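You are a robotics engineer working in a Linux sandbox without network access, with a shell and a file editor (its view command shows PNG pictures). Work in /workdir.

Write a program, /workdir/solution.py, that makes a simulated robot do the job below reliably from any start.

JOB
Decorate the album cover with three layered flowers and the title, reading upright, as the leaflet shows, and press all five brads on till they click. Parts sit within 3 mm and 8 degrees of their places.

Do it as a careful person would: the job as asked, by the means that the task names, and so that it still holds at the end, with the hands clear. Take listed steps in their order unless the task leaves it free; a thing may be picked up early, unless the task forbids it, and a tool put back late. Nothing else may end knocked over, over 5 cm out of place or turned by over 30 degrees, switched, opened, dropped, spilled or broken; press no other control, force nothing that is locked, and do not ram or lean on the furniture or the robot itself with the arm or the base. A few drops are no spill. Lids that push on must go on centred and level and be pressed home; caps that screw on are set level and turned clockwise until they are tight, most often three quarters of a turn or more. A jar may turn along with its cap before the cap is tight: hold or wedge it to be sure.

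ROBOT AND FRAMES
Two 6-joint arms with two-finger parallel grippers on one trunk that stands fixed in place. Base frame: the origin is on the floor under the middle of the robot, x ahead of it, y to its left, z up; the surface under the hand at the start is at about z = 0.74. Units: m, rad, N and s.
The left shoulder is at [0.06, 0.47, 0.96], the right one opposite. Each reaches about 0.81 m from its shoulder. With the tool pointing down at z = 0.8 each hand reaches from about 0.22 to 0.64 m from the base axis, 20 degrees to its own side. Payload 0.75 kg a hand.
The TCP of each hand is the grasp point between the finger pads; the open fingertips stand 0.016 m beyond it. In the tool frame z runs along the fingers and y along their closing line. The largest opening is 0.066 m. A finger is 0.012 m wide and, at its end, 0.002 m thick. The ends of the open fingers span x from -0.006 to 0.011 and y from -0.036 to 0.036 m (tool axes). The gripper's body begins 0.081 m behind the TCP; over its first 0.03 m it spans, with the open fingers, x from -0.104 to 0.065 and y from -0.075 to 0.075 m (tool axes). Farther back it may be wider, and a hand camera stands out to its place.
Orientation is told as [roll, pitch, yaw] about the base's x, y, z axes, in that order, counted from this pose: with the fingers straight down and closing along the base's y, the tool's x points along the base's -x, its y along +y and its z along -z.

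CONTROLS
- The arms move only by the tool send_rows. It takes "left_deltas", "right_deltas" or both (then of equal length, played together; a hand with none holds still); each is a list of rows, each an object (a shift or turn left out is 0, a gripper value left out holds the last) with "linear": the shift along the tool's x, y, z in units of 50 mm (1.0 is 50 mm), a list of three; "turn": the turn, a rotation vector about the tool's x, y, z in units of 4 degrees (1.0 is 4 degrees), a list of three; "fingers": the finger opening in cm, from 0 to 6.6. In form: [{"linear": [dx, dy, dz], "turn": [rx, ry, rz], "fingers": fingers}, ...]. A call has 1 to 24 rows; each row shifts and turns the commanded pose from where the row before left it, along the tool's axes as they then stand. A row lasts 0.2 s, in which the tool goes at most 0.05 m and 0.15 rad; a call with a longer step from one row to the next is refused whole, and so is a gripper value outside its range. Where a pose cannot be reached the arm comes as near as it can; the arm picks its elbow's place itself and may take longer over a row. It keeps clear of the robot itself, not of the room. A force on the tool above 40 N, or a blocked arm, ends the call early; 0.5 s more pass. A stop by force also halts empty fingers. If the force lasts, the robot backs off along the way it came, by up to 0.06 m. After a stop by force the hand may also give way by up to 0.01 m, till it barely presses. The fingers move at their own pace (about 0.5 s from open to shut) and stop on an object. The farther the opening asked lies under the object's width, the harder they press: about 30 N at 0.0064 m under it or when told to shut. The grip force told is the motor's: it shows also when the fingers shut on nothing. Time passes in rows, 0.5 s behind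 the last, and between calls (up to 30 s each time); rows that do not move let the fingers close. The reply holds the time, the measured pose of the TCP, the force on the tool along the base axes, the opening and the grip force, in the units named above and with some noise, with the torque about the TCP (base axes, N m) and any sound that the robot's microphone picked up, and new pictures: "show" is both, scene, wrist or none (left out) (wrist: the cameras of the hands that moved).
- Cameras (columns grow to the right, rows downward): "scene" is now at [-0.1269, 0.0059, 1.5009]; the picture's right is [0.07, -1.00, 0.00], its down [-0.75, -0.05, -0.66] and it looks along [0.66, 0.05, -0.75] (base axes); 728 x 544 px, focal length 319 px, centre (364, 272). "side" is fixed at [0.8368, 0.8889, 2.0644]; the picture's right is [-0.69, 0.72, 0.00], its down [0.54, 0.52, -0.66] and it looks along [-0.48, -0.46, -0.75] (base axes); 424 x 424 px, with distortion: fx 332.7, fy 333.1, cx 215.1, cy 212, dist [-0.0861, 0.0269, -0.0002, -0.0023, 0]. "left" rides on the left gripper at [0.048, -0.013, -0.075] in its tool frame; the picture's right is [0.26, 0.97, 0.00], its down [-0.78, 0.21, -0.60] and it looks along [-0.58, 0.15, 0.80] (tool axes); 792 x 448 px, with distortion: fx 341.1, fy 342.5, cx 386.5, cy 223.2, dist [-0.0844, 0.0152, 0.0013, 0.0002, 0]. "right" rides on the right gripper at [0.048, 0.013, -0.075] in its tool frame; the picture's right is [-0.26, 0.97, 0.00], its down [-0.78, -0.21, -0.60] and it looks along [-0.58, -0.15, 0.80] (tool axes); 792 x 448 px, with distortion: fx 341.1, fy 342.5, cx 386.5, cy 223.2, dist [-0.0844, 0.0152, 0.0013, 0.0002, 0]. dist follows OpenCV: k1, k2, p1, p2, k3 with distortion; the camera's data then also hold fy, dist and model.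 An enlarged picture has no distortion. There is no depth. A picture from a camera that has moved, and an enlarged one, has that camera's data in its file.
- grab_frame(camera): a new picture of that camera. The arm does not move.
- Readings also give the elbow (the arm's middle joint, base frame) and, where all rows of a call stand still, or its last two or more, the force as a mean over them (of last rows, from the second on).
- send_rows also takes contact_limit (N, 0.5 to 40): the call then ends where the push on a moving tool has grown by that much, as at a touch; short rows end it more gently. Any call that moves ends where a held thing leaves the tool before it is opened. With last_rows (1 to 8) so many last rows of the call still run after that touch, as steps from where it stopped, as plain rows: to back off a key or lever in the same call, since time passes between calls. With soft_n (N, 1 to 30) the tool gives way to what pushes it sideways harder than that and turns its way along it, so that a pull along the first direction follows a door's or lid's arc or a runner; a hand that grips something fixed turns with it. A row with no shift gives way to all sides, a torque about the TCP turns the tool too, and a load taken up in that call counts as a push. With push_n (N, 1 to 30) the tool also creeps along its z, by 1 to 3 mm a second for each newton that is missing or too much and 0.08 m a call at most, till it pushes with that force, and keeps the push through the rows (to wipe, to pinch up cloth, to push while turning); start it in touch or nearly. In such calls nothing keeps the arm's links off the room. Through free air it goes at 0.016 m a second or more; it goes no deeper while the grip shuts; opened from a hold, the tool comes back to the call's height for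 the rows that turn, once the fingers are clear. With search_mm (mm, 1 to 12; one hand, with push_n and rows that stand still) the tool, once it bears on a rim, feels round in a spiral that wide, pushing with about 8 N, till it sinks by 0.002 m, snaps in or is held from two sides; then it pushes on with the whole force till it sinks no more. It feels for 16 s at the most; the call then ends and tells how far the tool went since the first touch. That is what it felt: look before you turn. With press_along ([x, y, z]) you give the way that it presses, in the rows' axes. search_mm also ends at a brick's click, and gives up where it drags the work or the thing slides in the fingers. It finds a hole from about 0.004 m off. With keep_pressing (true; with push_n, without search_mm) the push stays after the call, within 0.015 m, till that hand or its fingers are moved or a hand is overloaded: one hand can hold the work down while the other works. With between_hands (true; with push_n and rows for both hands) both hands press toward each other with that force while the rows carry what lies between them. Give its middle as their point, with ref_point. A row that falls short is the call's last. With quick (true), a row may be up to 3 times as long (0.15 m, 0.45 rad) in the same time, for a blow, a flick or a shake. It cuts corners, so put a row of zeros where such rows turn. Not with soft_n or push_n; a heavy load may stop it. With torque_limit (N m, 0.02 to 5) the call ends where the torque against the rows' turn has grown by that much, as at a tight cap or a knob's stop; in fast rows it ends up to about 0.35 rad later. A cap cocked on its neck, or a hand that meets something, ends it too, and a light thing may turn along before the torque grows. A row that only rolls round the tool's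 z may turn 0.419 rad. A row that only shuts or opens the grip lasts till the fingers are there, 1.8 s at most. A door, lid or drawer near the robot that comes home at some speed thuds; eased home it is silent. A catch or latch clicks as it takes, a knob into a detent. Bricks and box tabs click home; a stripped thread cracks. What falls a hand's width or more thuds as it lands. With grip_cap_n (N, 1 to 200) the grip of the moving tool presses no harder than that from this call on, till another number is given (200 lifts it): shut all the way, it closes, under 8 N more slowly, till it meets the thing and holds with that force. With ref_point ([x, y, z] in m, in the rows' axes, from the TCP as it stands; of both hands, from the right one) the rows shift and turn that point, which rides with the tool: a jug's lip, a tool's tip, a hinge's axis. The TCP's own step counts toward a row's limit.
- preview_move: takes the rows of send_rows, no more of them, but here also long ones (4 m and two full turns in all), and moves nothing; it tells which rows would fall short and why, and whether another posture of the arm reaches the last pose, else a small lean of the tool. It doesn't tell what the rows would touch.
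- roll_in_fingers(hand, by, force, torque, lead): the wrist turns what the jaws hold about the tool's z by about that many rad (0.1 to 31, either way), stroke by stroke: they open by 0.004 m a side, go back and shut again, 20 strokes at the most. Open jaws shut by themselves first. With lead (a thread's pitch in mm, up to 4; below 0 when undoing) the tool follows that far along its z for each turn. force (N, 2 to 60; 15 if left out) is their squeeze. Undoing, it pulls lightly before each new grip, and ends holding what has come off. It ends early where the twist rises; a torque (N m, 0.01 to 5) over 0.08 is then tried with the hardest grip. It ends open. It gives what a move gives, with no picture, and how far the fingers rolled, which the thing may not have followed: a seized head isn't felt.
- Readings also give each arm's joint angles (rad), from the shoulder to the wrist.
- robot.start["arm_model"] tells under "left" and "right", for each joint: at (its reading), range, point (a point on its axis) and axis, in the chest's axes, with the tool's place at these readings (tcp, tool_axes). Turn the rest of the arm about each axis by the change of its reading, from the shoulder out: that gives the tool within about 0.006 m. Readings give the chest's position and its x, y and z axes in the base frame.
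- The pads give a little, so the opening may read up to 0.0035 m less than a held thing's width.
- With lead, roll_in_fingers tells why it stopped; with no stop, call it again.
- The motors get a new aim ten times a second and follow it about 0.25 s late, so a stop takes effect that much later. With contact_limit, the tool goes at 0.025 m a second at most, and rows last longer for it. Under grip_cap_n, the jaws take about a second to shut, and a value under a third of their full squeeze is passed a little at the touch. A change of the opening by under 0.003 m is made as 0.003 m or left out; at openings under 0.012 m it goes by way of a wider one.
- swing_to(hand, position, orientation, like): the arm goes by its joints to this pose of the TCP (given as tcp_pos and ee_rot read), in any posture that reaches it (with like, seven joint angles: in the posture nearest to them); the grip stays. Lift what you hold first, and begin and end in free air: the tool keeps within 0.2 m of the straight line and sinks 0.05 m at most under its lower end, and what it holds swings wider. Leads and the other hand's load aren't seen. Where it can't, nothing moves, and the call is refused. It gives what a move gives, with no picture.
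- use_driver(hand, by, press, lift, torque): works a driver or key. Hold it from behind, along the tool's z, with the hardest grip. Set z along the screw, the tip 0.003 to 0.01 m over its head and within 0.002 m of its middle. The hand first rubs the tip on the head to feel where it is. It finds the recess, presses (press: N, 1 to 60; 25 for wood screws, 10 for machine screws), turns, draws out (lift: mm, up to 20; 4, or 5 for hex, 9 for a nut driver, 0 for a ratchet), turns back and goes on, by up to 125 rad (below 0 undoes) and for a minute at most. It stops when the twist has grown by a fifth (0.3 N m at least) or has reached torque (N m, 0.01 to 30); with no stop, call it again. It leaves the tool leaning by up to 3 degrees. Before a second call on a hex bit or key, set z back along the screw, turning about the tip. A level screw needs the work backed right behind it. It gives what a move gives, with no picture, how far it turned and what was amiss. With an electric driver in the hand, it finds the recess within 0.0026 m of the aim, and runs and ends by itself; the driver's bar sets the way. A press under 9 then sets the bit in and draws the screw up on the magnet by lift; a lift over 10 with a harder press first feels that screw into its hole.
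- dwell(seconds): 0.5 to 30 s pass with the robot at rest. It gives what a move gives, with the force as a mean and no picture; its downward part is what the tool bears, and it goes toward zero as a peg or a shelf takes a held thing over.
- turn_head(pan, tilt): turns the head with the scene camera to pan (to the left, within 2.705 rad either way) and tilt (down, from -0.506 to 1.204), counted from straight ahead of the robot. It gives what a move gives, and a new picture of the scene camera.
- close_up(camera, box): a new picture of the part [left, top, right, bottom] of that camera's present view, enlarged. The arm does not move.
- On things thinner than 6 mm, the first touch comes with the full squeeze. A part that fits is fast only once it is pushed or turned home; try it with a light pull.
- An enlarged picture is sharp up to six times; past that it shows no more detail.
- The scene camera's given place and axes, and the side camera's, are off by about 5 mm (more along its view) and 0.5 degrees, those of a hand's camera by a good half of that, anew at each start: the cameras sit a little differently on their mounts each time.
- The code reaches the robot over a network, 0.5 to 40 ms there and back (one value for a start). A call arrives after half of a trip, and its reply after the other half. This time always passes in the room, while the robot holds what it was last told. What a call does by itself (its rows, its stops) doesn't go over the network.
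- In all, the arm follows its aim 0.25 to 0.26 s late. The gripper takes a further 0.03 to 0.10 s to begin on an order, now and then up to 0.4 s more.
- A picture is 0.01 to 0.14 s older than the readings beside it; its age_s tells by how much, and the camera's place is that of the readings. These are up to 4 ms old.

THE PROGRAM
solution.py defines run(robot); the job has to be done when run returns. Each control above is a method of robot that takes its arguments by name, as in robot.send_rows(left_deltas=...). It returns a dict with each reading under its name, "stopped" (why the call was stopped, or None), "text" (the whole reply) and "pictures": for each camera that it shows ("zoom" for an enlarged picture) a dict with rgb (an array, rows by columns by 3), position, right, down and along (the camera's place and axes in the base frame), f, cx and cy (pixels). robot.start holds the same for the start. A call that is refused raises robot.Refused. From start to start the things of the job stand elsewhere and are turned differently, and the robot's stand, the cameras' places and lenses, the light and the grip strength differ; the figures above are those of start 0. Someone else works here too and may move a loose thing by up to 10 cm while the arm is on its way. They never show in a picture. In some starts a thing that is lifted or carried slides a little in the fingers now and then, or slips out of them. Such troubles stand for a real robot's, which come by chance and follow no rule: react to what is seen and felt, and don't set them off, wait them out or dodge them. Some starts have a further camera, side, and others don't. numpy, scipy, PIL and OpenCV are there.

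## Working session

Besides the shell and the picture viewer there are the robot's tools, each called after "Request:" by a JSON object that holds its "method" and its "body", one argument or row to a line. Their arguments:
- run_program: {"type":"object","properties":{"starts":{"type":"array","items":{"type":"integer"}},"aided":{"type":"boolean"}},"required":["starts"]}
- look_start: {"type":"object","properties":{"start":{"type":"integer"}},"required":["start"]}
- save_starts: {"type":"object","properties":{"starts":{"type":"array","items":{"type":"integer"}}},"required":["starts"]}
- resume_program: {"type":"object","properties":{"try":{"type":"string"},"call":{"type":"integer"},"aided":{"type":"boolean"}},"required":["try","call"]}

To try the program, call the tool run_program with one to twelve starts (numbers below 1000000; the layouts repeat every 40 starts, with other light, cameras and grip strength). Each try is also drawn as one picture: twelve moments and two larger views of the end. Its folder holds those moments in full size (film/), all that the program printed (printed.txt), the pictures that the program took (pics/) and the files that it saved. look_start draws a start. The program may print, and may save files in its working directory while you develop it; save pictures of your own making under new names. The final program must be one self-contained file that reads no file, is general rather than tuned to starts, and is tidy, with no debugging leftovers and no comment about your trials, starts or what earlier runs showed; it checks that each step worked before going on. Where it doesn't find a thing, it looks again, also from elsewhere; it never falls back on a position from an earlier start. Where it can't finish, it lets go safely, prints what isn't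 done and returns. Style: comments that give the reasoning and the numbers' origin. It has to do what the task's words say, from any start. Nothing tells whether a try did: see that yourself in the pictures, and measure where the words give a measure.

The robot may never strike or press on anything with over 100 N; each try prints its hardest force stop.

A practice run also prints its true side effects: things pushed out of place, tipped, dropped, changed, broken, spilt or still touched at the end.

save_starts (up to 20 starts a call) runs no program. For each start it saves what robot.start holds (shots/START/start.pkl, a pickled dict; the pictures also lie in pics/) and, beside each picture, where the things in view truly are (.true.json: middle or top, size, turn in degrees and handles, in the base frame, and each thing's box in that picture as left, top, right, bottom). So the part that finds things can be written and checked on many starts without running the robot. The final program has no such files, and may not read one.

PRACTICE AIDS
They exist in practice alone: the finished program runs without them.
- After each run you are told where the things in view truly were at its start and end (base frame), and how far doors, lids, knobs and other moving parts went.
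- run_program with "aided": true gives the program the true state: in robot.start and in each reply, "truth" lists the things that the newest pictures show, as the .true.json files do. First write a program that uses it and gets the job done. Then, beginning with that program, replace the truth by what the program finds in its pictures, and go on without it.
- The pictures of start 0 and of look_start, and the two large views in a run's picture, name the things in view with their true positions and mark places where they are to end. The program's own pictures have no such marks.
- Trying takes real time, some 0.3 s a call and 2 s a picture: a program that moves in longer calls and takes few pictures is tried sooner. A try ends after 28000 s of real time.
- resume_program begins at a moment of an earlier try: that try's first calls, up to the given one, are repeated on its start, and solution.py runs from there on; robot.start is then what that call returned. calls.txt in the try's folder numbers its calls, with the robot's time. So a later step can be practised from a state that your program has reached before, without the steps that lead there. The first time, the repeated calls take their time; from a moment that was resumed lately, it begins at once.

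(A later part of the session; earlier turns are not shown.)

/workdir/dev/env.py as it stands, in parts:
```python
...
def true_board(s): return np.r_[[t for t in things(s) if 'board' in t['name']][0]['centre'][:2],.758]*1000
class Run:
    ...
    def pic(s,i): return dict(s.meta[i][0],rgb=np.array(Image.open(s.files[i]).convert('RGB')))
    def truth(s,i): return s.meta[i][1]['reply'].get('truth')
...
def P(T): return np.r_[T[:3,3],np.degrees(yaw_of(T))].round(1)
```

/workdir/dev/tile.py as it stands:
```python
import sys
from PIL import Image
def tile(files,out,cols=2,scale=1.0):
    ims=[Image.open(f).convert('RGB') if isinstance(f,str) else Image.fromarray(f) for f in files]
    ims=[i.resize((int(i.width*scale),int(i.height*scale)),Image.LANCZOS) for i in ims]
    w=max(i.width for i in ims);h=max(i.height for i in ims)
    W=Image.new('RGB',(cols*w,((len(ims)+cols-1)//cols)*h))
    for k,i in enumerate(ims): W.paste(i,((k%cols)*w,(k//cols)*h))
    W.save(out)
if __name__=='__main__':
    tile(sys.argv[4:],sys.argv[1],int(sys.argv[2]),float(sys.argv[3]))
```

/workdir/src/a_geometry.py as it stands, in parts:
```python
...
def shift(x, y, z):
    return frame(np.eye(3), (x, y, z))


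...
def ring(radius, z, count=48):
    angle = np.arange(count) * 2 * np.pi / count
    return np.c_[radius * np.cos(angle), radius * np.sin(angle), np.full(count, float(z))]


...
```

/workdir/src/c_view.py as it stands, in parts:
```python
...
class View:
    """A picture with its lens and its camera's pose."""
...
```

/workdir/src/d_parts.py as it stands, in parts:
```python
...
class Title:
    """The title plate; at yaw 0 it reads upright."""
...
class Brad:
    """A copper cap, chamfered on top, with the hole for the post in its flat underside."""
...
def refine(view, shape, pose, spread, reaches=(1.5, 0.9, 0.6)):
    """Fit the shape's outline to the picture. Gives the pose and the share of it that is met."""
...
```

Request:
{"method": "run_program", "body": {
  "starts": [1,19,12,9],
  "aided": true
}}

```text
start 1: the program ran to its end; ended at 281 s after 153 calls; force stops 0; side effects: none; picture: runs/013_start1/film.png
truly, at the start (base frame, m): large paper rosette middle [0.545, 0.245, 0.772], turned -90.0 degrees; large paper rosette middle [0.365, 0.245, 0.772], turned -90.0 degrees; large paper rosette middle [0.455, 0.245, 0.772], turned -90.0 degrees; medium paper rosette middle [0.365, 0.155, 0.772], turned -90.0 degrees; medium paper rosette middle [0.455, 0.155, 0.772], turned -90.0 degrees; medium paper rosette middle [0.545, 0.155, 0.772], turned -90.0 degrees; small paper rosette middle [0.455, -0.27, 0.772], turned -90.0 degrees; small paper rosette middle [0.545, -0.27, 0.772], turned -90.0 degrees; small paper rosette middle [0.365, -0.27, 0.772], turned -90.0 degrees; title plate middle [0.35, -0.02, 0.77], turned -90.0 degrees; copper brad middle [0.401, -0.182, 0.763], turned 8.0 degrees; copper brad middle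 [0.592, -0.284, 0.763], turned -34.0 degrees; copper brad middle [0.319, -0.119, 0.763], turned 26.0 degrees; copper brad middle [0.566, -0.246, 0.763], turned 0.0 degrees; copper brad middle [0.377, -0.105, 0.763], turned -166.0 degrees; cover project board middle [0.465, -0.02, 0.757], turned -90.0 degrees
truly, at the end (base frame, m): large paper rosette middle [0.45, 0.037, 0.763], turned -89.0 degrees; large paper rosette middle [0.556, 0.024, 0.763], turned -90.0 degrees; large paper rosette middle [0.561, -0.076, 0.763], turned -91.0 degrees; medium paper rosette middle [0.365, 0.155, 0.772], turned -90.0 degrees; medium paper rosette middle [0.555, 0.024, 0.768], turned -89.0 degrees; medium paper rosette middle [0.355, 0.055, 0.76], turned -60.0 degrees; small paper rosette middle [0.455, -0.27, 0.772], turned -90.0 degrees; small paper rosette middle [0.545, -0.27, 0.772], turned -90.0 degrees; small paper rosette middle [0.365, -0.27, 0.772], turned -90.0 degrees; title plate middle [0.35, -0.02, 0.77], turned -90.0 degrees; copper brad middle [0.401, -0.182, 0.763], turned 8.0 degrees; copper brad middle [0.592, -0.284, 0.763], turned -34.0 degrees; copper brad middle [0.319, -0.119, 0.763], turned 26.0 degrees; copper brad middle [0.566, -0.246, 0.763], turned 0.0 degrees; copper brad middle [0.377, -0.105, 0.763], turned -166.0 degrees; cover project board middle [0.465, -0.02, 0.757], turned -90.0 degrees
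Traceback (most recent call last):
  File "solution.py", line 1491, in run
    try: _run(r)
         ~~~~^^^
  File "solution.py", line 1455, in run
    Job(robot).work()
    ~~~~~~~~~~~~~~~^^
  File "solution.py", line 1446, in work
    self.install(part)
    ~~~~~~~~~~~~^^^^^^
  File "solution.py", line 1435, in install
    self.carry(part)
    ~~~~~~~~~~^^^^^^
  File "solution.py", line 1407, in carry
    move, grip = self.approach(part)
                 ~~~~~~~~~~~~~^^^^^^
  File "solution.py", line 1316, in approach
    raise Trouble(f"the {part.name} is no longer where it was seen")
<run_path>.Trouble: the medium pink rosette is no longer where it was seen

real 478 cpu 43 {'swing_to': [6, 22], 'grab_frame+pic': [1, 2], 'close_up+pic': [6, 5], 'send_rows': [105, 299], 'send_rows+pic': [35, 92]}

start 19: the program ran to its end; ended at 437 s after 294 calls; force stops 0; side effects: flower title is still touched; picture: runs/013_start19/film.png
truly, at the start (base frame, m): large paper rosette middle [0.495, 0.245, 0.772], turned -90.0 degrees; large paper rosette middle [0.315, 0.245, 0.772], turned -90.0 degrees; large paper rosette middle [0.405, 0.245, 0.772], turned -90.0 degrees; medium paper rosette middle [0.315, 0.155, 0.772], turned -90.0 degrees; medium paper rosette middle [0.405, 0.155, 0.772], turned -90.0 degrees; medium paper rosette middle [0.495, 0.155, 0.772], turned -90.0 degrees; small paper rosette middle [0.405, -0.27, 0.772], turned -90.0 degrees; small paper rosette middle [0.495, -0.27, 0.772], turned -90.0 degrees; small paper rosette middle [0.315, -0.27, 0.772], turned -90.0 degrees; title plate middle [0.3, -0.02, 0.77], turned -90.0 degrees; copper brad middle [0.376, -0.162, 0.763], turned 44.0 degrees; copper brad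 middle [0.286, -0.169, 0.763], turned -79.0 degrees; copper brad middle [0.444, -0.16, 0.763], turned -48.0 degrees; copper brad middle [0.287, -0.283, 0.763], turned -9.0 degrees; copper brad middle [0.292, -0.211, 0.763], turned 60.0 degrees; cover project board middle [0.415, -0.02, 0.757], turned -90.0 degrees
truly, at the end (base frame, m): large paper rosette middle [0.399, 0.038, 0.763], turned -89.0 degrees; large paper rosette middle [0.505, 0.025, 0.763], turned -89.0 degrees; large paper rosette middle [0.509, -0.075, 0.763], turned -91.0 degrees; medium paper rosette middle [0.4, 0.038, 0.768], turned -90.0 degrees; medium paper rosette middle [0.505, 0.025, 0.768], turned -90.0 degrees; medium paper rosette middle [0.509, -0.075, 0.768], turned -91.0 degrees; small paper rosette middle [0.4, 0.038, 0.772], turned -92.0 degrees; small paper rosette middle [0.504, 0.025, 0.772], turned -90.0 degrees; small paper rosette middle [0.509, -0.075, 0.772], turned -91.0 degrees; title plate middle [0.404, -0.066, 0.808], turned -90.0 degrees; copper brad middle [0.376, -0.162, 0.763], turned 44.0 degrees; copper brad middle [0.286, -0.169, 0.763], turned -79.0 degrees; copper brad middle [0.444, -0.16, 0.763], turned -48.0 degrees; cover project board middle [0.415, -0.02, 0.757], turned -90.0 degrees; fern album cover middle [0.454, -0.02, 0.769], turned -90.0 degrees; flower cover leaflet middle [0.712, -0.08, 0.873], turned -89.0 degrees
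Traceback (most recent call last):
  File "solution.py", line 1491, in run
    try: _run(r)
         ~~~~^^^
  File "solution.py", line 1455, in run
    Job(robot).work()
    ~~~~~~~~~~~~~~~^^
  File "solution.py", line 1446, in work
    self.install(part)
    ~~~~~~~~~~~~^^^^^^
  File "solution.py", line 1435, in install
    self.carry(part)
    ~~~~~~~~~~^^^^^^
  File "solution.py", line 1418, in carry
    held = self.thread(arm, part, held, target)
  File "solution.py", line 1357, in thread
    held = self.measure_held(arm, part, held)
  File "solution.py", line 1350, in measure_held
    raise Trouble(f"the {part.name} does not sit in the fingers as it should")
<run_path>.Trouble: the title does not sit in the fingers as it should

real 784 cpu 57 {'swing_to': [8, 29], 'grab_frame+pic': [1, 2], 'close_up+pic': [6, 5], 'send_rows': [212, 487], 'send_rows+pic': [67, 186]}

start 12: the program ran to its end; ended at 647 s after 399 calls; force stops 1, the hardest at 40 N; side effects: petals small2 is still touched; flower brad5 is still touched; picture: runs/013_start12/film.png
truly, at the start (base frame, m): large paper rosette middle [0.545, 0.195, 0.772], turned -90.0 degrees; large paper rosette middle [0.365, 0.195, 0.772], turned -90.0 degrees; large paper rosette middle [0.455, 0.195, 0.772], turned -90.0 degrees; medium paper rosette middle [0.365, 0.105, 0.772], turned -90.0 degrees; medium paper rosette middle [0.455, 0.105, 0.772], turned -90.0 degrees; medium paper rosette middle [0.545, 0.105, 0.772], turned -90.0 degrees; small paper rosette middle [0.455, -0.32, 0.772], turned -90.0 degrees; small paper rosette middle [0.545, -0.32, 0.772], turned -90.0 degrees; small paper rosette middle [0.365, -0.32, 0.772], turned -90.0 degrees; title plate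 middle [0.35, -0.07, 0.77], turned -90.0 degrees; copper brad middle [0.368, -0.18, 0.763], turned -158.0 degrees; copper brad middle [0.581, -0.215, 0.763], turned 20.0 degrees; copper brad middle [0.302, -0.278, 0.763], turned 166.0 degrees; copper brad middle [0.439, -0.216, 0.763], turned -32.0 degrees; copper brad middle [0.597, -0.261, 0.763], turned -39.0 degrees; cover project board middle [0.465, -0.07, 0.757], turned -90.0 degrees
truly, at the end (base frame, m): large paper rosette middle [0.45, -0.013, 0.763], turned -90.0 degrees; large paper rosette middle [0.554, -0.025, 0.763], turned -90.0 degrees; large paper rosette middle [0.56, -0.126, 0.763], turned -91.0 degrees; medium paper rosette middle [0.449, -0.013, 0.768], turned -91.0 degrees; medium paper rosette middle [0.555, -0.026, 0.768], turned -88.0 degrees; medium paper rosette middle [0.559, -0.126, 0.768], turned -90.0 degrees; small paper rosette middle [0.449, -0.013, 0.772], turned -92.0 degrees; small paper rosette middle [0.554, -0.026, 0.772], turned -89.0 degrees; small paper rosette middle [0.56, -0.126, 0.772], turned -90.0 degrees; title plate middle [0.454, -0.116, 0.763], turned -90.0 degrees; copper brad middle [0.581, -0.215, 0.763], turned 20.0 degrees; copper brad middle [0.302, -0.278, 0.763], turned 166.0 degrees; copper brad middle [0.439, -0.216, 0.763], turned -32.0 degrees; copper brad middle [0.554, -0.026, 0.78], turned -47.0 degrees; fern album cover middle [0.504, -0.071, 0.769], turned -90.0 degrees; cover project board middle [0.465, -0.07, 0.757], turned -90.0 degrees
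~~~~~~~~~~~~^^
  File "solution.py", line 1446, in work
    self.install(part)
    ~~~~~~~~~~~~^^^^^^
  File "solution.py", line 1435, in install
    self.carry(part)
    ~~~~~~~~~~^^^^^^
  File "solution.py", line 1415, in carry
    self.press_home(arm, part, self.thread(arm, part, held, target))
    ~~~~~~~~~~~~~~~^^^^^^^^^^^^^^^^^^^^^^^^^^^^^^^^^^^^^^^^^^^^^^^^^
  File "solution.py", line 1380, in press_home
    arm.press(force)
    ~~~~~~~~~^^^^^^^
  File "solution.py", line 355, in press
    self.follow([self.q + share * lead for share in np.linspace(0.2, 1, 8)])
    ~~~~~~~~~~~^^^^^^^^^^^^^^^^^^^^^^^^^^^^^^^^^^^^^^^^^^^^^^^^^^^^^^^^^^^^^
  File "solution.py", line 1482, in follow
    try: _follow(self,path,lag,**kw)
         ~~~~~~~^^^^^^^^^^^^^^^^^^^^
  File "solution.py", line 287, in follow
    self.send(aims, **options)
    ~~~~~~~~~^^^^^^^^^^^^^^^^^
  File "solution.py", line 277, in send
    raise Trouble(f"the {self.hand} arm was stopped: {self.reply['stopped']}")
<run_path>.Trouble: the right arm was stopped: stopped in row 9 (right hand): the force on the tool passed its limit at 40 N (the readings are from after the stop); the commanded pose is now the measured one

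real 1147 cpu 75 {'swing_to': [12, 44], 'grab_frame+pic': [1, 2], 'close_up+pic': [6, 5], 'send_rows': [288, 762], 'send_rows+pic': [92, 241]}

start 9: the program ran to its end; ended at 415 s after 300 calls; force stops 0; side effects: flower title is still touched; picture: runs/013_start9/film.png
truly, at the start (base frame, m): large paper rosette middle [0.495, 0.295, 0.772], turned -90.0 degrees; large paper rosette middle [0.315, 0.295, 0.772], turned -90.0 degrees; large paper rosette middle [0.405, 0.295, 0.772], turned -90.0 degrees; medium paper rosette middle [0.315, 0.205, 0.772], turned -90.0 degrees; medium paper rosette middle [0.405, 0.205, 0.772], turned -90.0 degrees; medium paper rosette middle [0.495, 0.205, 0.772], turned -90.0 degrees; small paper rosette middle [0.405, -0.22, 0.772], turned -90.0 degrees; small paper rosette middle [0.495, -0.22, 0.772], turned -90.0 degrees; small paper rosette middle [0.315, -0.22, 0.772], turned -90.0 degrees; title plate middle [0.3, 0.03, 0.77], turned -90.0 degrees; copper brad middle [0.386, -0.139, 0.763], turned -98.0 degrees; copper brad middle [0.308, -0.185, 0.763], turned -56.0 degrees; copper brad middle [0.36, -0.189, 0.763], turned -163.0 degrees; copper brad middle [0.282, -0.217, 0.763], turned -117.0 degrees; copper brad middle [0.407, -0.104, 0.763], turned 106.0 degrees; cover project board middle [0.415, 0.03, 0.757], turned -90.0 degrees
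truly, at the end (base frame, m): large paper rosette middle [0.4, 0.088, 0.763], turned -89.0 degrees; large paper rosette middle [0.505, 0.075, 0.763], turned -90.0 degrees; large paper rosette middle [0.51, -0.025, 0.763], turned -91.0 degrees; medium paper rosette middle [0.4, 0.088, 0.768], turned -90.0 degrees; medium paper rosette middle [0.506, 0.075, 0.768], turned -91.0 degrees; medium paper rosette middle [0.51, -0.025, 0.768], turned -91.0 degrees; small paper rosette middle [0.4, 0.088, 0.772], turned -92.0 degrees; small paper rosette middle [0.505, 0.076, 0.772], turned -91.0 degrees; small paper rosette middle [0.51, -0.025, 0.772], turned -90.0 degrees; title plate middle [0.41, -0.01, 0.777], turned -90.0 degrees; copper brad middle [0.386, -0.139, 0.763], turned -98.0 degrees; copper brad middle [0.407, -0.104, 0.763], turned 106.0 degrees; cover project board middle [0.415, 0.03, 0.757], turned -90.0 degrees; fern album cover middle [0.455, 0.03, 0.769], turned -90.0 degrees; flower cover leaflet middle [0.703, 0.109, 0.873], turned -89.0 degrees; cloth middle [0.624, 0.533, 0.746], its own corners [[0.486, 0.635, 0.743], [0.485, 0.428, 0.745], [0.775, 0.453, 0.741], [0.762, 0.591, 0.741]], 59% lying open
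Traceback (most recent call last):
  File "solution.py", line 1491, in run
    try: _run(r)
         ~~~~^^^
  File "solution.py", line 1455, in run
    Job(robot).work()
    ~~~~~~~~~~~~~~~^^
  File "solution.py", line 1446, in work
    self.install(part)
    ~~~~~~~~~~~~^^^^^^
  File "solution.py", line 1435, in install
    self.carry(part)
    ~~~~~~~~~~^^^^^^
  File "solution.py", line 1410, in carry
    held = self.pick(arm, part, grip)
  File "solution.py", line 1331, in pick
    raise Trouble(f"the fingers have missed the {part.name}")
<run_path>.Trouble: the fingers have missed the title

real 793 cpu 56 {'swing_to': [6, 19], 'grab_frame+pic': [1, 2], 'close_up+pic': [6, 6], 'send_rows': [218, 503], 'send_rows+pic': [69, 200]}
```

```bash
cd /workdir; python dev/tl.py 013_start12 335 400 -p | cut -c1-230
```

```text
335 look  hand right index 84 jump [-0.3 -0.1 -0.4]
335 brad  q [0.6 0.6 0.5 0.8] at [ 132. -190.    5.] index 84
335 found  pic 84 pose[ 132.3 -190.5    5.    -0. ] quality 0.55 over 2 free z-1.9 q0.83 up 0 TRUE[ 132. -191.    5.] 51.0 t0
340 look  hand right index 85 jump [ 0.2 -1.   0.9]
340 gripped  pic 85 pose[ 131.8 -191.1    6.1   -0. ] quality 0.49 free z-0.0 q0.64 before[ 131.3 -191.7    2.4  -99.6] toe[ 132.2 -192.8    3.5  -99.7] take[ 132.  -192.     2.2 -100. ] width 12.70 TRUE[ 132. -191.    7.] 51.0 t0
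351 look  hand right index 86 jump [ 0.5  0.  -0.5]
351 brad  q [0.3 0.2 0.5 0. ] at [  31. -299.    5.] index 86
351 found  pic 86 pose[  32.  -297.8    7.   -91.2] quality 0.53 over 1 free z-1.0 q0.80 up 0 TRUE[  32. -297.    7.] 90.0 t90
351 MOVE brad 1 9.5 right [  32.  -296.2    4.2] (-91, 40) [  27.4 -292.9    2.2] (-70, -48)
354 look  hand right index 87 jump [-1.6 -0.6 -0.4]
354 brad  q [0.5 0.5 0.7 0.4] at [  32. -298.    5.] index 87
354 found  pic 87 pose[  31.8 -297.6    7.   -93.9] quality 0.71 over 1 free z2.2 q0.87 up 0 TRUE[  32. -297.    7.] 90.0 t90
358 look  hand right index 88 jump [-0.2 -0.  -0.1]
358 gripped  pic 88 pose[  32.7 -298.1    7.   -95. ] quality 0.58 free z4.4 q0.70 before[  31.9 -295.2    4.2   85.9] toe[  31.9 -295.4    4.    85.8] take[  31.9 -296.     4.2   86.1] width 12.50 TRUE[  32. -298.    7.] 87.0 t89
370 look  hand right index 89 jump [0.2 0.3 0.1]
370 brad  q [0.7 0.5 0.4 0.4] at [  28. -303.    5.] index 89
370 found  pic 89 pose[  27.6 -302.9    5.    -0. ] quality 0.66 over 0 free z0.7 q0.91 up 0 TRUE[  28. -303.    5.] 94.0 t0
370 MOVE brad 1 4.2 right [  27.9 -304.6    2.2] (100, 35) [89.4 43.6 20.2] (60, 35)
372 look  hand right index 90 jump [ 0.3 -0.6 -0.2]
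372 brad  q [0.7 0.6 0.4 0.6] at [  28. -303.    5.] index 90
372 found  pic 90 pose[  27.6 -302.8    5.    -0. ] quality 0.67 over 0 free z1.3 q0.83 up 0 TRUE[  28. -303.    5.] 94.0 t0
377 look  hand right index 91 jump [ 0.1  0.2 -0.2]
377 gripped  pic 91 pose[  27.9 -302.8    5.1   -0. ] quality 0.64 free z3.3 q0.75 before[  27.3 -304.2    2.   -79.5] toe[  28.3 -304.4    2.1  -79.7] take[  27.9 -304.5    2.2  -80. ] width 12.70 TRUE[  28. -303.    5.] 94.0 t0
381 look  hand right index 92 jump [ 0.2  0.1 -0.1]
381 held  pic 92 pose[ 88.3  46.5  53.4 -39.7] quality 0.60 free z52.1 q0.64 change [ 0.1 -0.1  0.  -0. ] width 12.70 off[-2.   1.5 30.4] TRUE[88. 46. 54.] 54.0 t0
383 look  hand right index 93 jump [-0.1 -0.   0.2]
383 held  pic 93 pose[ 86.8  45.1  33.1 -39.5] quality 0.67 free z31.7 q0.75 change [ 0. -0. -0.  0.] width 12.70 off[-3.5  0.1 10.1] TRUE[86. 44. 33.] 54.0 t1
389 sunk  above[ 90.5  45.6  30.4 -40.6] pose[ 89.6  44.6  23.3 -40.5] tip 27.00 off[-0.7 -0.5  0.3]
390 look  hand right index 94 jump [-0.1  0.5 -0.1]
390 held  pic 94 pose[ 89.6  45.   23.2 -40.4] quality 0.66 free z21.7 q0.75 change [-0. -0.  0. -0.] width 12.70 off[-0.7 -0.1  0.2] TRUE[89. 44. 24.] 53.0 t1
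391 press  force 6 clicked False read [5.0, 1.9, 10.8]
392 look  hand right index 95 jump [-0.   0.1  0.1]
392 held  pic 95 pose[ 89.5  44.9  23.  -40.1] quality 0.67 free z21.6 q0.76 change [-0.1  0.  -0.   0. ] width 12.70 off[-0.8 -0.2  0. ] TRUE[89. 44. 23.] 53.0 t1
393   TEXT heard: snap
393 press  force 12 clicked False read [10.4, 7.3, 11.7]
394 look  hand right index 96 jump [ 0.  -0.  -0.2]
394 held  pic 96 pose[ 90.   45.2  21.9 -39.8] quality 0.65 free z19.4 q0.80 change [-0.3  0.7 -0.  -0. ] width 12.50 off[-0.3  0.1 -1.1] TRUE[89. 44. 22.] 47.0 t1
395 press  force 18 clicked False read [10.3, 7.5, 18.8]
396 look  hand right index 97 jump [0.1 0.  0.1]
396 held  pic 97 pose[ 89.2  46.6  16.5 -39.7] quality 0.68 free z18.9 q0.77 change [-2.   1.9 -4.  -0. ] width 12.50 off[-1.1  1.5 -6.5] TRUE[89. 44. 22.] 44.0 t1
397 press  force 24 clicked False read [14.9, 10.1, 27.6]
398 look  hand right index 98 jump [-0.1  0.1 -0. ]
398 held  pic 98 pose[ 89.1  46.7  16.3 -39.7] quality 0.65 free z19.4 q0.77 change [-2.1  2.1 -4.   0. ] width 12.50 off[-1.1  1.6 -6.7] TRUE[89. 44. 22.] 43.0 t1
399   TEXT stops so far: 1, the hardest at 40 N | stopped in row 9 (right hand): the force on the tool passed its limit at 40 N (the readings are from after the stop); the commanded pose is now the measured one
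```

View /workdir/view/a.png

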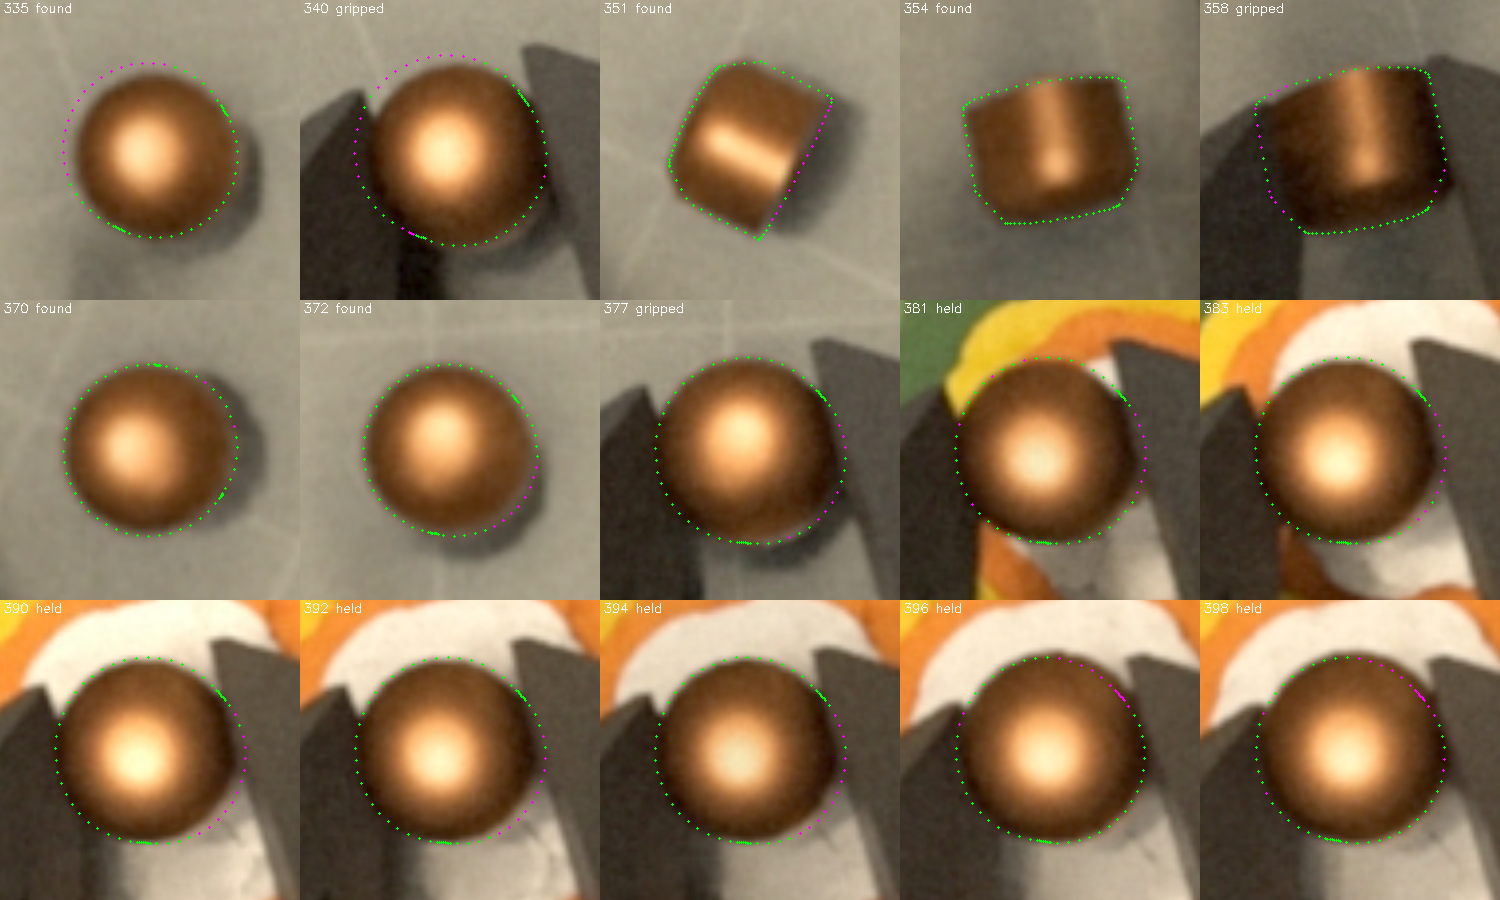

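```bash
cd /workdir; python dev/tl.py 013_start12 305 334 | cut -c1-230; echo; python dev/tl.py 013_start9 286 300 -f | cut -c1-230; echo;  python dev/tl.py 013_start1 140 153 | cut -c1-230; echo; python dev/tl.py 013_start19 280 300 -p | cut -c1-230
```

```text
305 sunk  above[-14.6  59.3  29.3  -0.2] pose[-15.9  57.5  21.6  -0.1] tip 24.50 off[-1.  -0.6  6.1]
306 look  hand right index 75 jump [0.1 0.2 0.2]
306 held  pic 75 pose[-15.8  57.5  21.4  -0. ] quality 0.84 free z21.4 q0.83 change [ 0.  -0.   0.   0.1] width 26.00 off[-0.9 -0.5  5.9] TRUE[-16.  57.  22.] -2.0 t2
310 look  hand right index 76 jump [-0.1 -0.3 -0.3]
310 found  pic 76 pose[-15.7  57.7  15.5  -1.5] quality 0.78 over 0 free z13.6 q0.79 up 0 TRUE[-16.  57.  14.] -2.0 t0
310 MOVE title 3.6 right [-115.2   -2.1    9.5] (90, 25) [ -9.9 -48.    4.2] (90, 25)
312 look  hand right index 77 jump [0.1 0.6 1. ]
312 found  pic 77 pose[-114.9    0.6   12.     0. ] quality 0.85 over 0 free z12.8 q0.98 up 0.60 TRUE[-115.    0.   12.] 0.0 t0
316 look  hand right index 78 jump [-0.  -0.1 -0.5]
316 gripped  pic 78 pose[-115.6    0.3   12.     0.1] quality 0.39 free z12.4 q0.40 before[-115.8   -1.4   10.3  -89.5] toe[-115.8   -1.9    8.9  -89.5] take[-114.9   -1.6    9.5  -90. ] width 30.40 TRUE[-116.    0.   12.] 0.0 t0
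320 look  hand right index 79 jump [0.5 0.2 0.1]
320 held  pic 79 pose[ -8.9 -45.1  48.1   0.4] quality 0.49 free z48.1 q0.47 change [-0.3  0.2 -3.1  0.3] width 29.40 off[ 1.  -0.1 43.1] TRUE[-10. -46.  48.] 0.0 t0
322 look  hand right index 80 jump [-0.3  0.1 -0.1]
322 held  pic 80 pose[-11.2 -43.3  15.9   0.2] quality 0.65 free z15.7 q0.66 change [-0.8  1.8 -5.7 -0. ] width 29.40 off[-1.3  1.8 10.9] TRUE[-11. -46.  21.] 0.0 t0
325 sunk  above[ -9.  -44.4  16.3  -0. ] pose[-11.3 -45.8   8.9   0.1] tip 14.00 off[-1.4 -0.7  3.9]
326 look  hand right index 81 jump [ 0.2 -0.2 -0.1]
326 held  pic 81 pose[-11.2 -45.9   8.6   0.3] quality 0.65 free z8.6 q0.65 change [-0.  0. -0. -0.] width 29.40 off[-1.3 -0.9  3.6] TRUE[-11. -48.  14.] 0.0 t1
331 look  hand right index 82 jump [-0.1  0.  -0.1]
331 found  pic 82 pose[-10.9 -45.3   5.    0.1] quality 0.59 over 0 free z5.2 q0.59 up 0.61 TRUE[-11. -46.   5.] 0.0 t0
331 MOVE brad 1 4.0 right [ 131.6 -192.7    2.2] (60, 35) [89.4 43.6 20.2] (60, 35)
333 look  hand right index 83 jump [ 0.  -0.1  0.6]
333 brad  q [0.6 0.6 0.4 0.7] at [ 133. -191.    5.] index 83
333 found  pic 83 pose[ 132.3 -190.3    5.    -0. ] quality 0.60 over 2 free z-2.4 q0.84 up 0 TRUE[ 132. -191.    5.] 51.0 t0
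333 MOVE brad 1 14.6 right [ 132.  -191.9    2.2] (80, 40) [  30.  -307.6    4.2] (90, -48)

286 sink 4 [ -8.7 -45.6  12. ] step [ 0 15  0  0  0  0] miss [ 0  0 -5 -3  1  2] lag [ 0 -5 -2  3 -1 -2] w 29.9
286 sunk  above[ -8.8 -44.1  17.5   0.3] pose[ -9.4 -45.3  10.3   0.3] tip 14.00 off[ 0.6 -0.4  5.3]
287 look  hand right index 72 jump [-0.1 -0.  -0.2]
287 held  pic 72 pose[ -9.4 -44.8  10.2   0.3] quality 0.58 free z10.2 q0.58 change [0.  0.4 0.1 0.1] width 29.90 off[0.6 0.1 5.2] TRUE[ -9. -43.  14.] 0.0 t0
288 line 4 [ -6.5 -42.8  11.1] step [ -2   1  27  24 -42 -21] miss [ -1   0 -20  -2  15   2] lag [ -2  -4  22   4 -19  -6] w 29.9
290 sink 4 [ -7.2 -44.9   8. ] step [  0 -11   0   0   0   0] miss [  2   6  -3 -11   3  12] lag [ -2 -57  -3  11  -3 -12] w 39.9
291 line 2 [ -5.6 -44.3  47.5] step [  0 -70 -15 -23  81  34] miss [ 0  4 -6 -5 -1  9] lag [  0 -56  -9   2   4  -5] w 39.9
292 look  hand right index 73 jump [-0.1  0.1 -0.1]
292 found  pic 73 pose[ -5.2 -37.8   5.   -0.1] quality 0.56 over 0 free z5.1 q0.56 up 0.61 TRUE[ -4. -40.  12.] 0.0 t27
292 MOVE title 3.4 right [ -5.2 -40.7   4.2] (90, 25) [-10.  -47.9   4.2] (90, 25)
293 travel 2 [ -4.7 -40.4  47.5] step [ -22  -20   65  130  -85 -126] miss [ 1  5 -9 -9  7  4] lag [ -4 -55  11  11 -11  -8] w 47.8
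294 look  hand right index 74 jump [-0.1 -0.1 -0.1]
294 found  pic 74 pose[ -5.2 -39.8   5.   -0.1] quality 0.58 over 0 free z5.3 q0.58 up 0.62 TRUE[ -4. -40.  12.] 0.0 t27
295 line 2 [ -4.2 -42.3  18. ] step [ -3  50  22  36 -65 -48] miss [  1   0  -6 -10   3   6] lag [ -4  -5   8  12  -7 -10] w 40.0
296 line 4 [ -4.6 -42.3   5.4] step [ -1  21   7  22 -23 -21] miss [ 1  3 -3 -4 -2  0] lag [-4 -8  5  6 -2 -4] w 40.0
297 settle 1 [ -5.1 -41.9   5.3] step [  5   0   0 -22  -2  26] miss [ 2 -1 -2 -6  0 10] lag [  1 -27  -4   3  -5  -6] w 40.0
298 settle 1 [ -4.8 -40.8   5.8] step [ -7   0  11  38  -7 -42] miss [ 2  1 -8 -7  4  8] lag [ -6 -28  11  11  -8 -15] w 40.0
299 settle 1 [ -4.8 -43.1   5.1] step [  0   0   0 -13   6  12] miss [ 0 -1  0 -5  0  4] lag [ -2 -27  -3   6   1  -5] w 40.0
300 look  hand right index 75 jump [0.2 0.  0.2]
300 gripped  pic 75 pose[ -5.1 -40.3   6.2   0.4] quality 0.00 free z7.0 q0.00 before[ -4.8 -43.1   5.1 -90.2] toe[ -5.  -42.3   6.3 -89.9] take[ -5.2 -42.7   4.2 -90.1] width 3.20 TRUE[ -5. -40.  19.] 0.0 t90

149 look  hand left index 40 jump [-0.8  0.5 -0.6]
149 found  pic 40 pose[-121.5  102.7    2.5   29.7] quality 0.85 over 0 free z2.2 q0.83 up 0 TRUE[-121.  102.    2.] 30.0 t0
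149 MOVE medium pink rosette 3.6 right [-123.3  100.7    1.2] (48, 30) [ 92.7 -55.9   9.2] (18, 30)
153 look  hand right index 41 jump [ 0.6  1.2 -2.3]
153 missing  pic 41 pose[-121.5  102.7    2.5   29.7] TRUE[-110.   75.    2.] 30.0 t0

282 look  hand right index 70 jump [ 0.5 -0.1 -0. ]
282 found  pic 70 pose[-14.6  58.   15.5  -2.1] quality 0.86 over 0 free z14.1 q0.87 up 0 TRUE[-15.  58.  14.] -2.0 t0
282 MOVE title 3.7 right [-115.2   -2.2    9.5] (90, 20) [ -9.9 -47.9   4.2] (90, 20)
284 look  hand right index 71 jump [-0.2 -0.3 -0.1]
284 found  pic 71 pose[-115.     0.1   12.    -0.1] quality 0.95 over 0 free z12.2 q0.96 up 0.61 TRUE[-115.    0.   12.] 0.0 t0
290 look  hand right index 72 jump [ 0.2 -0.1 -0.1]
290 gripped  pic 72 pose[-114.6    0.6   12.2   -0.1] quality 0.22 free z12.4 q0.22 before[-115.    -2.9    9.9  -90. ] toe[-114.3   -1.8   10.1  -89.9] take[-115.    -2.2    9.5  -90.1] width 29.60 TRUE[-114.    1.   12.] 0.0 t0
294 look  hand right index 73 jump [ 0.1 -0.1  0.2]
294 held  pic 73 pose[-11.4 -43.9  40.6   0.3] quality 0.56 free z40.5 q0.56 change [-1.1  2.3 -8.9  0.1] width 28.40 off[-1.5  1.1 35.6] TRUE[-11. -46.  50.] 0.0 t0
```

View /workdir/view/a.png

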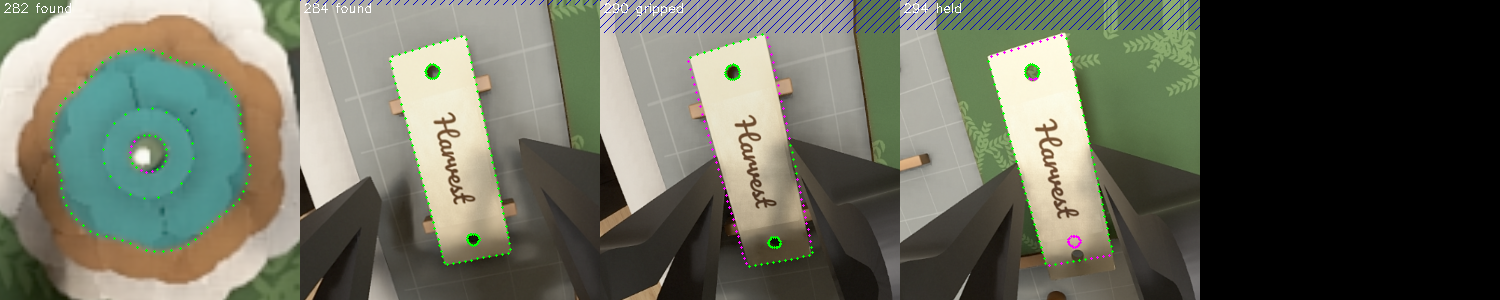

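```bash
cd /workdir; cat > /tmp/a.py <<'E'
import sys; sys.path.insert(0,'/workdir/dev')
from env import *
ims=[]
for n,idx in (('013_start19',(71,72,73,74)),('013_start12',(78,80,81,82)),('013_start9',(71,72,73,75))):
    r=Run(n)
    for i in idx:
        im=r.pic(i)['rgb'][:,200:560]; ims.append(np.ascontiguousarray(im))
tile(ims,'view/a.png',4)
r=Run('013_start19')
for d in r['call']:
    if 288<=d['call']<=296: print(d['call'],d['reply']['right_width'],d['reply']['right_gripper_force'],{k:v for k,v in d['kw'].items() if 'deltas' not in k},[ (t['size'],t['centre'],t['tilt']) for t in d['reply'].get('truth') or [] if 'title' in t['name']])
print(r['call'][-1]['reply']['text'][:1500])
E
python /tmp/a.py
```

```text
Traceback (most recent call last):
  File "/tmp/a.py", line 7, in <module>
    im=r.pic(i)['rgb'][:,200:560]; ims.append(np.ascontiguousarray(im))
       ~~~~~^^^
  File "/workdir/dev/env.py", line 24, in pic
    def pic(s,i): return dict(s.meta[i][0],rgb=np.array(Image.open(s.files[i]).convert('RGB')))
                              ~~~~~~^^^
IndexError: list index out of range
```

View /workdir/view/a.png

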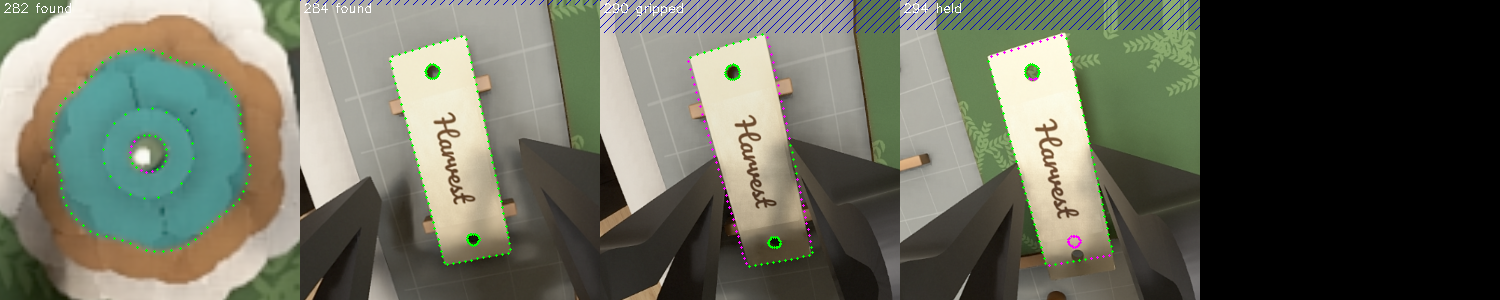

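```bash
cd /workdir; sed -i 's/(71,72,73,74)/(70,71,72,73)/' /tmp/a.py; python /tmp/a.py
```

```text
288 0.0391 0.0 {} [([0.094, 0.032, 0.004], [0.3, -0.02, 0.77], 0)]
289 0.0391 0.1 {} [([0.094, 0.032, 0.004], [0.3, -0.02, 0.77], 0)]
290 0.0296 8.6 {'show': 'wrist', 'grip_cap_n': 12} [([0.094, 0.032, 0.004], [0.301, -0.019, 0.77], 0)]
291 0.0287 9.4 {} [([0.094, 0.032, 0.004], [0.303, -0.017, 0.778], 1)]
292 0.0284 9.3 {} [([0.094, 0.032, 0.004], [0.303, -0.017, 0.809], 1)]
293 0.0284 9.4 {} [([0.094, 0.032, 0.004], [0.404, -0.066, 0.808], 0)]
294 0.0284 9.6 {'show': 'wrist'} [([0.094, 0.032, 0.004], [0.404, -0.066, 0.808], 0)]
time_s: 437.4
left_tcp_pos: [0.327, 0.4432, 0.951]
left_ee_rot: [0.094, 0.154, -2.693]
left_force: [1.1, -0.3, -0.3]
left_mean force: [0.34, -0.26, -0.02]
left_wrist_torque: [-0.01, -0.02, 0.04]
left_width: 0.047
left_gripper_force: 0.1
left_joint angles: [0.099, -0.342, 0.0, 2.307, 0.0, 0.997, -2.602]
left_elbow: [0.0159, 0.4739, 1.2631]
right_tcp_pos: [0.4062, -0.0753, 0.8214]
right_ee_rot: [-0.026, 0.372, -1.581]
right_force: [-5.0, -3.1, 0.1]
right_mean force: [-4.84, -3.72, 0.77]
right_wrist_torque: [0.07, -0.18, -0.04]
right_width: 0.0284
right_gripper_force: 9.6
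right_joint angles: [0.742, 0.623, 0.0, 1.517, 0.405, 0.803, 2.063]
right_elbow: [0.2249, -0.3189, 1.1689]
right joints allow a turn about the tool's z of: [0.873, -5.061]
chest position: [-0.0, -0.0001, 0.96]
chest axes: [[1.0, 0.0, 0.0], [0.0, 1.0, 0.0], [0.0, 0.0, 1.0]]
head pan, tilt: [-0.262, 1.031]
```

View /workdir/view/a.png

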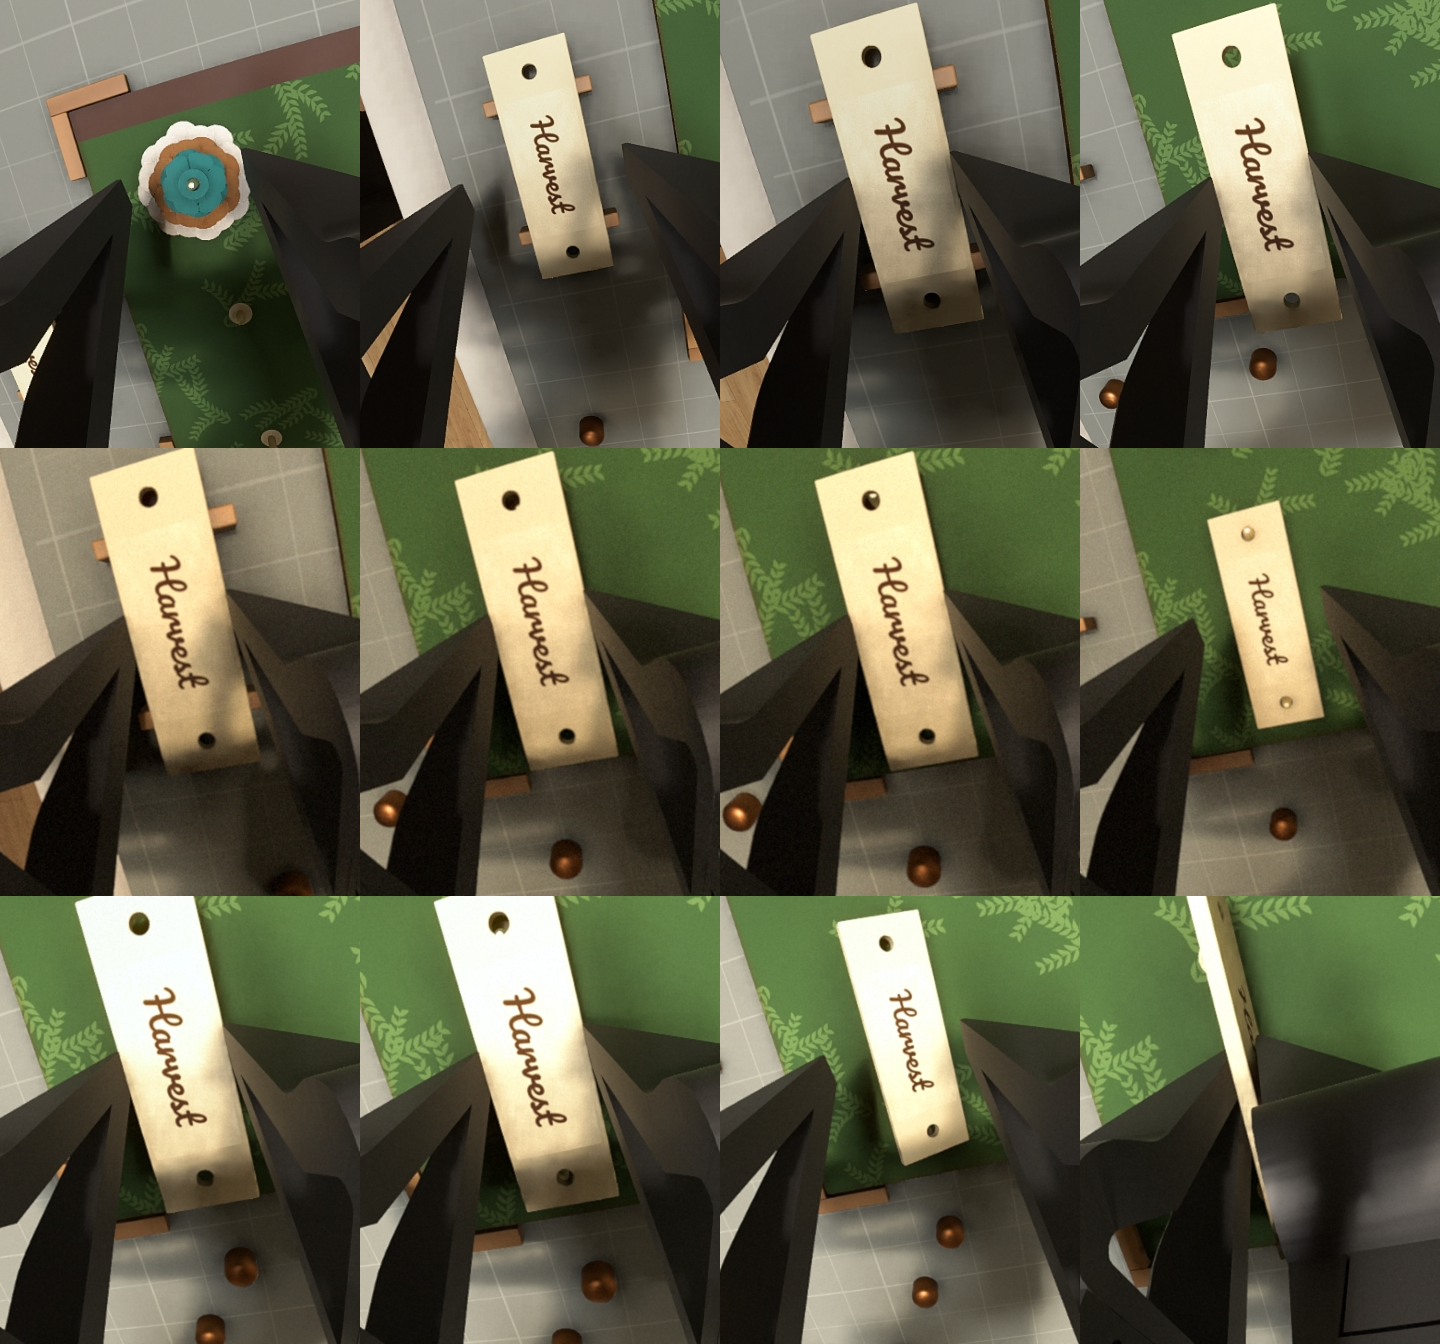

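```bash
cd /workdir; cat > /tmp/a.py <<'E'
import sys; sys.path.insert(0,'/workdir/dev')
from env import *
for n in ('013_start19','013_start12','013_start9'):
    r=Run(n)
    for d in r.log:
        if d['tag'] in('found','gripped','held') and (d['name']=='title' or (n[-2:]=='12' and d['call']in(381,390))):
            pic=r.pic(d['pic']); v=View(pic,d['cam']); rep=r.meta[d['pic']][1]['reply']
            t=[t for t in r.truth(d['pic']) if 'title' in t['name']]
            if not t: continue
            t=t[0]; true=shift(*np.array(t['centre'])*1000-true_board(r.start))
            best=[]
            for s in np.arange(.84,1.03,.01):
                T=Title(); T.corners=T.corners*(s,1,1); T.inner=T.inner*(s,1,1,s,1,1,1)
                p,q=refine(v,T,true,[2,2,3,0,0,.1]); best.append((q,s,p))
            q,s,p=max(best,key=lambda b:b[0])
            print(n,d['call'],d['tag'],'width',rep['right_width']*1000,'F',rep['right_gripper_force'],'vis',round(s*32,1),'q',round(q,2),P(p),true[:3,3],t['tilt'])
E
python /tmp/a.py
cat > /tmp/b.py <<'E'
import sys; sys.path.insert(0,'/workdir/dev')
from env import *
r=Run('013_start12')
S=[(View(r.pic(d['pic']),d['cam']),d) for d in r.log if d['tag'] in('found',) and 'brad' in d['name']]
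res=[]
for R in (6.5,6.6,6.7,6.8,6.9):
  for h in (0,1,2,3):
    for r2 in (4,4.5,5,5.5):
      for H in (4.7,5):
        B=Brad(); B.corners=np.r_[ring(R,-H),ring(R,h),ring(r2,H)]
        qs=[refine(v,B,d['pose'] if d['over']==1 else shift(*d['pose'][:3,3]),[2,2,0,0,0,.1*(d['over']==1)])[1] for v,d in S]
        res.append((np.mean(qs),R,h,r2,H,np.round(qs,2)))
for x in sorted(res,key=lambda x:-x[0])[:6]: print(x)
E
python /tmp/b.py
```

```text
013_start19 284 found width 48.099999999999994 F 0.1 vis 32.0 q 0.96 [-115.     0.1   12.2   -0.1] [-115.    0.   12.] 0
013_start19 290 gripped width 29.6 F 8.6 vis 30.1 q 0.93 [-114.5    0.6   12.5   -0. ] [-114.    1.   12.] 0
013_start19 294 held width 28.400000000000002 F 9.6 vis 29.1 q 0.93 [-10.2 -46.2  49.8   0.2] [-11. -46.  50.] 0
013_start12 312 found width 48.099999999999994 F 0.0 vis 32.0 q 0.98 [-114.9    0.5   12.8    0. ] [-115.    0.   12.] 0
013_start12 316 gripped width 30.4 F 10.0 vis 30.7 q 0.96 [-115.9    0.5   12.5    0.4] [-116.    0.   12.] 0
013_start12 320 held width 29.4 F 9.7 vis 30.1 q 0.93 [ -8.8 -45.1  48.2   0.4] [-10. -46.  48.] 0
013_start12 322 held width 29.4 F 9.3 vis 30.1 q 0.94 [-10.4 -45.2  21.8   0.2] [-11. -46.  21.] 0
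013_start12 326 held width 29.4 F 9.2 vis 30.1 q 0.94 [-10.3 -47.9  14.6   0.2] [-11. -48.  14.] 1
013_start12 331 found width 39.300000000000004 F 0.2 vis 31.0 q 0.83 [-10.5 -45.4   5.6   0. ] [-11. -46.   5.] 0
013_start12 381 held width 12.7 F 32.9 vis 27.2 q 0.49 [-11.2 -46.3   3.9   0.6] [-11. -46.   5.] 0
013_start12 390 held width 12.7 F 33.1 vis 32.6 q 0.16 [-11.1 -46.3   5.2  -1.1] [-11. -46.   5.] 0
013_start9 269 found width 48.2 F 0.0 vis 32.0 q 0.98 [-115.1    0.1   12.2   -0. ] [-115.    0.   12.] 0
013_start9 275 gripped width 30.200000000000003 F 10.1 vis 30.7 q 0.94 [-115.5    0.2   12.4   -0. ] [-115.    0.   12.] 0
013_start9 279 held width 29.9 F 10.5 vis 30.7 q 0.91 [ -7.  -44.4  49.8  -0.3] [ -7. -44.  50.] 0
013_start9 281 held width 29.9 F 10.4 vis 30.7 q 0.94 [ -9.7 -42.3  24.6   0.1] [-10. -42.  25.] 0
013_start9 287 held width 29.9 F 9.7 vis 30.7 q 0.92 [ -8.8 -42.9  14.2   0.2] [ -9. -43.  14.] 0
013_start9 292 found width 39.9 F 0.1 vis 31.0 q 0.61 [ -4.8 -39.9   9.2  -0.1] [ -4. -40.  12.] 27
013_start9 294 found width 47.800000000000004 F 0.2 vis 31.0 q 0.6 [ -4.7 -39.9   9.5  -0.1] [ -4. -40.  12.] 27
013_start9 300 gripped width 3.2 F 12.0 vis 27.5 q 0.26 [ -5.1 -40.3  19.7   0.2] [ -5. -40.  19.] 90
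(np.float64(0.8708193871540427), 6.8, 1, 5.5, 4.7, array([0.9 , 0.88, 0.77, 0.88, 0.92, 0.87]))
(np.float64(0.8654271538030859), 6.9, 0, 5.5, 4.7, array([0.91, 0.9 , 0.71, 0.84, 0.93, 0.9 ]))
(np.float64(0.8632175638066176), 6.8, 1, 5, 4.7, array([0.9 , 0.88, 0.8 , 0.8 , 0.92, 0.87]))
(np.float64(0.8602758649662419), 6.7, 3, 5, 4.7, array([0.84, 0.82, 0.9 , 0.88, 0.9 , 0.82]))
(np.float64(0.8585231645592347), 6.8, 2, 5.5, 4.7, array([0.84, 0.84, 0.8 , 0.91, 0.92, 0.84]))
(np.float64(0.8580312434193204), 6.9, 0, 5, 4.7, array([0.91, 0.9 , 0.74, 0.77, 0.93, 0.9 ]))
```

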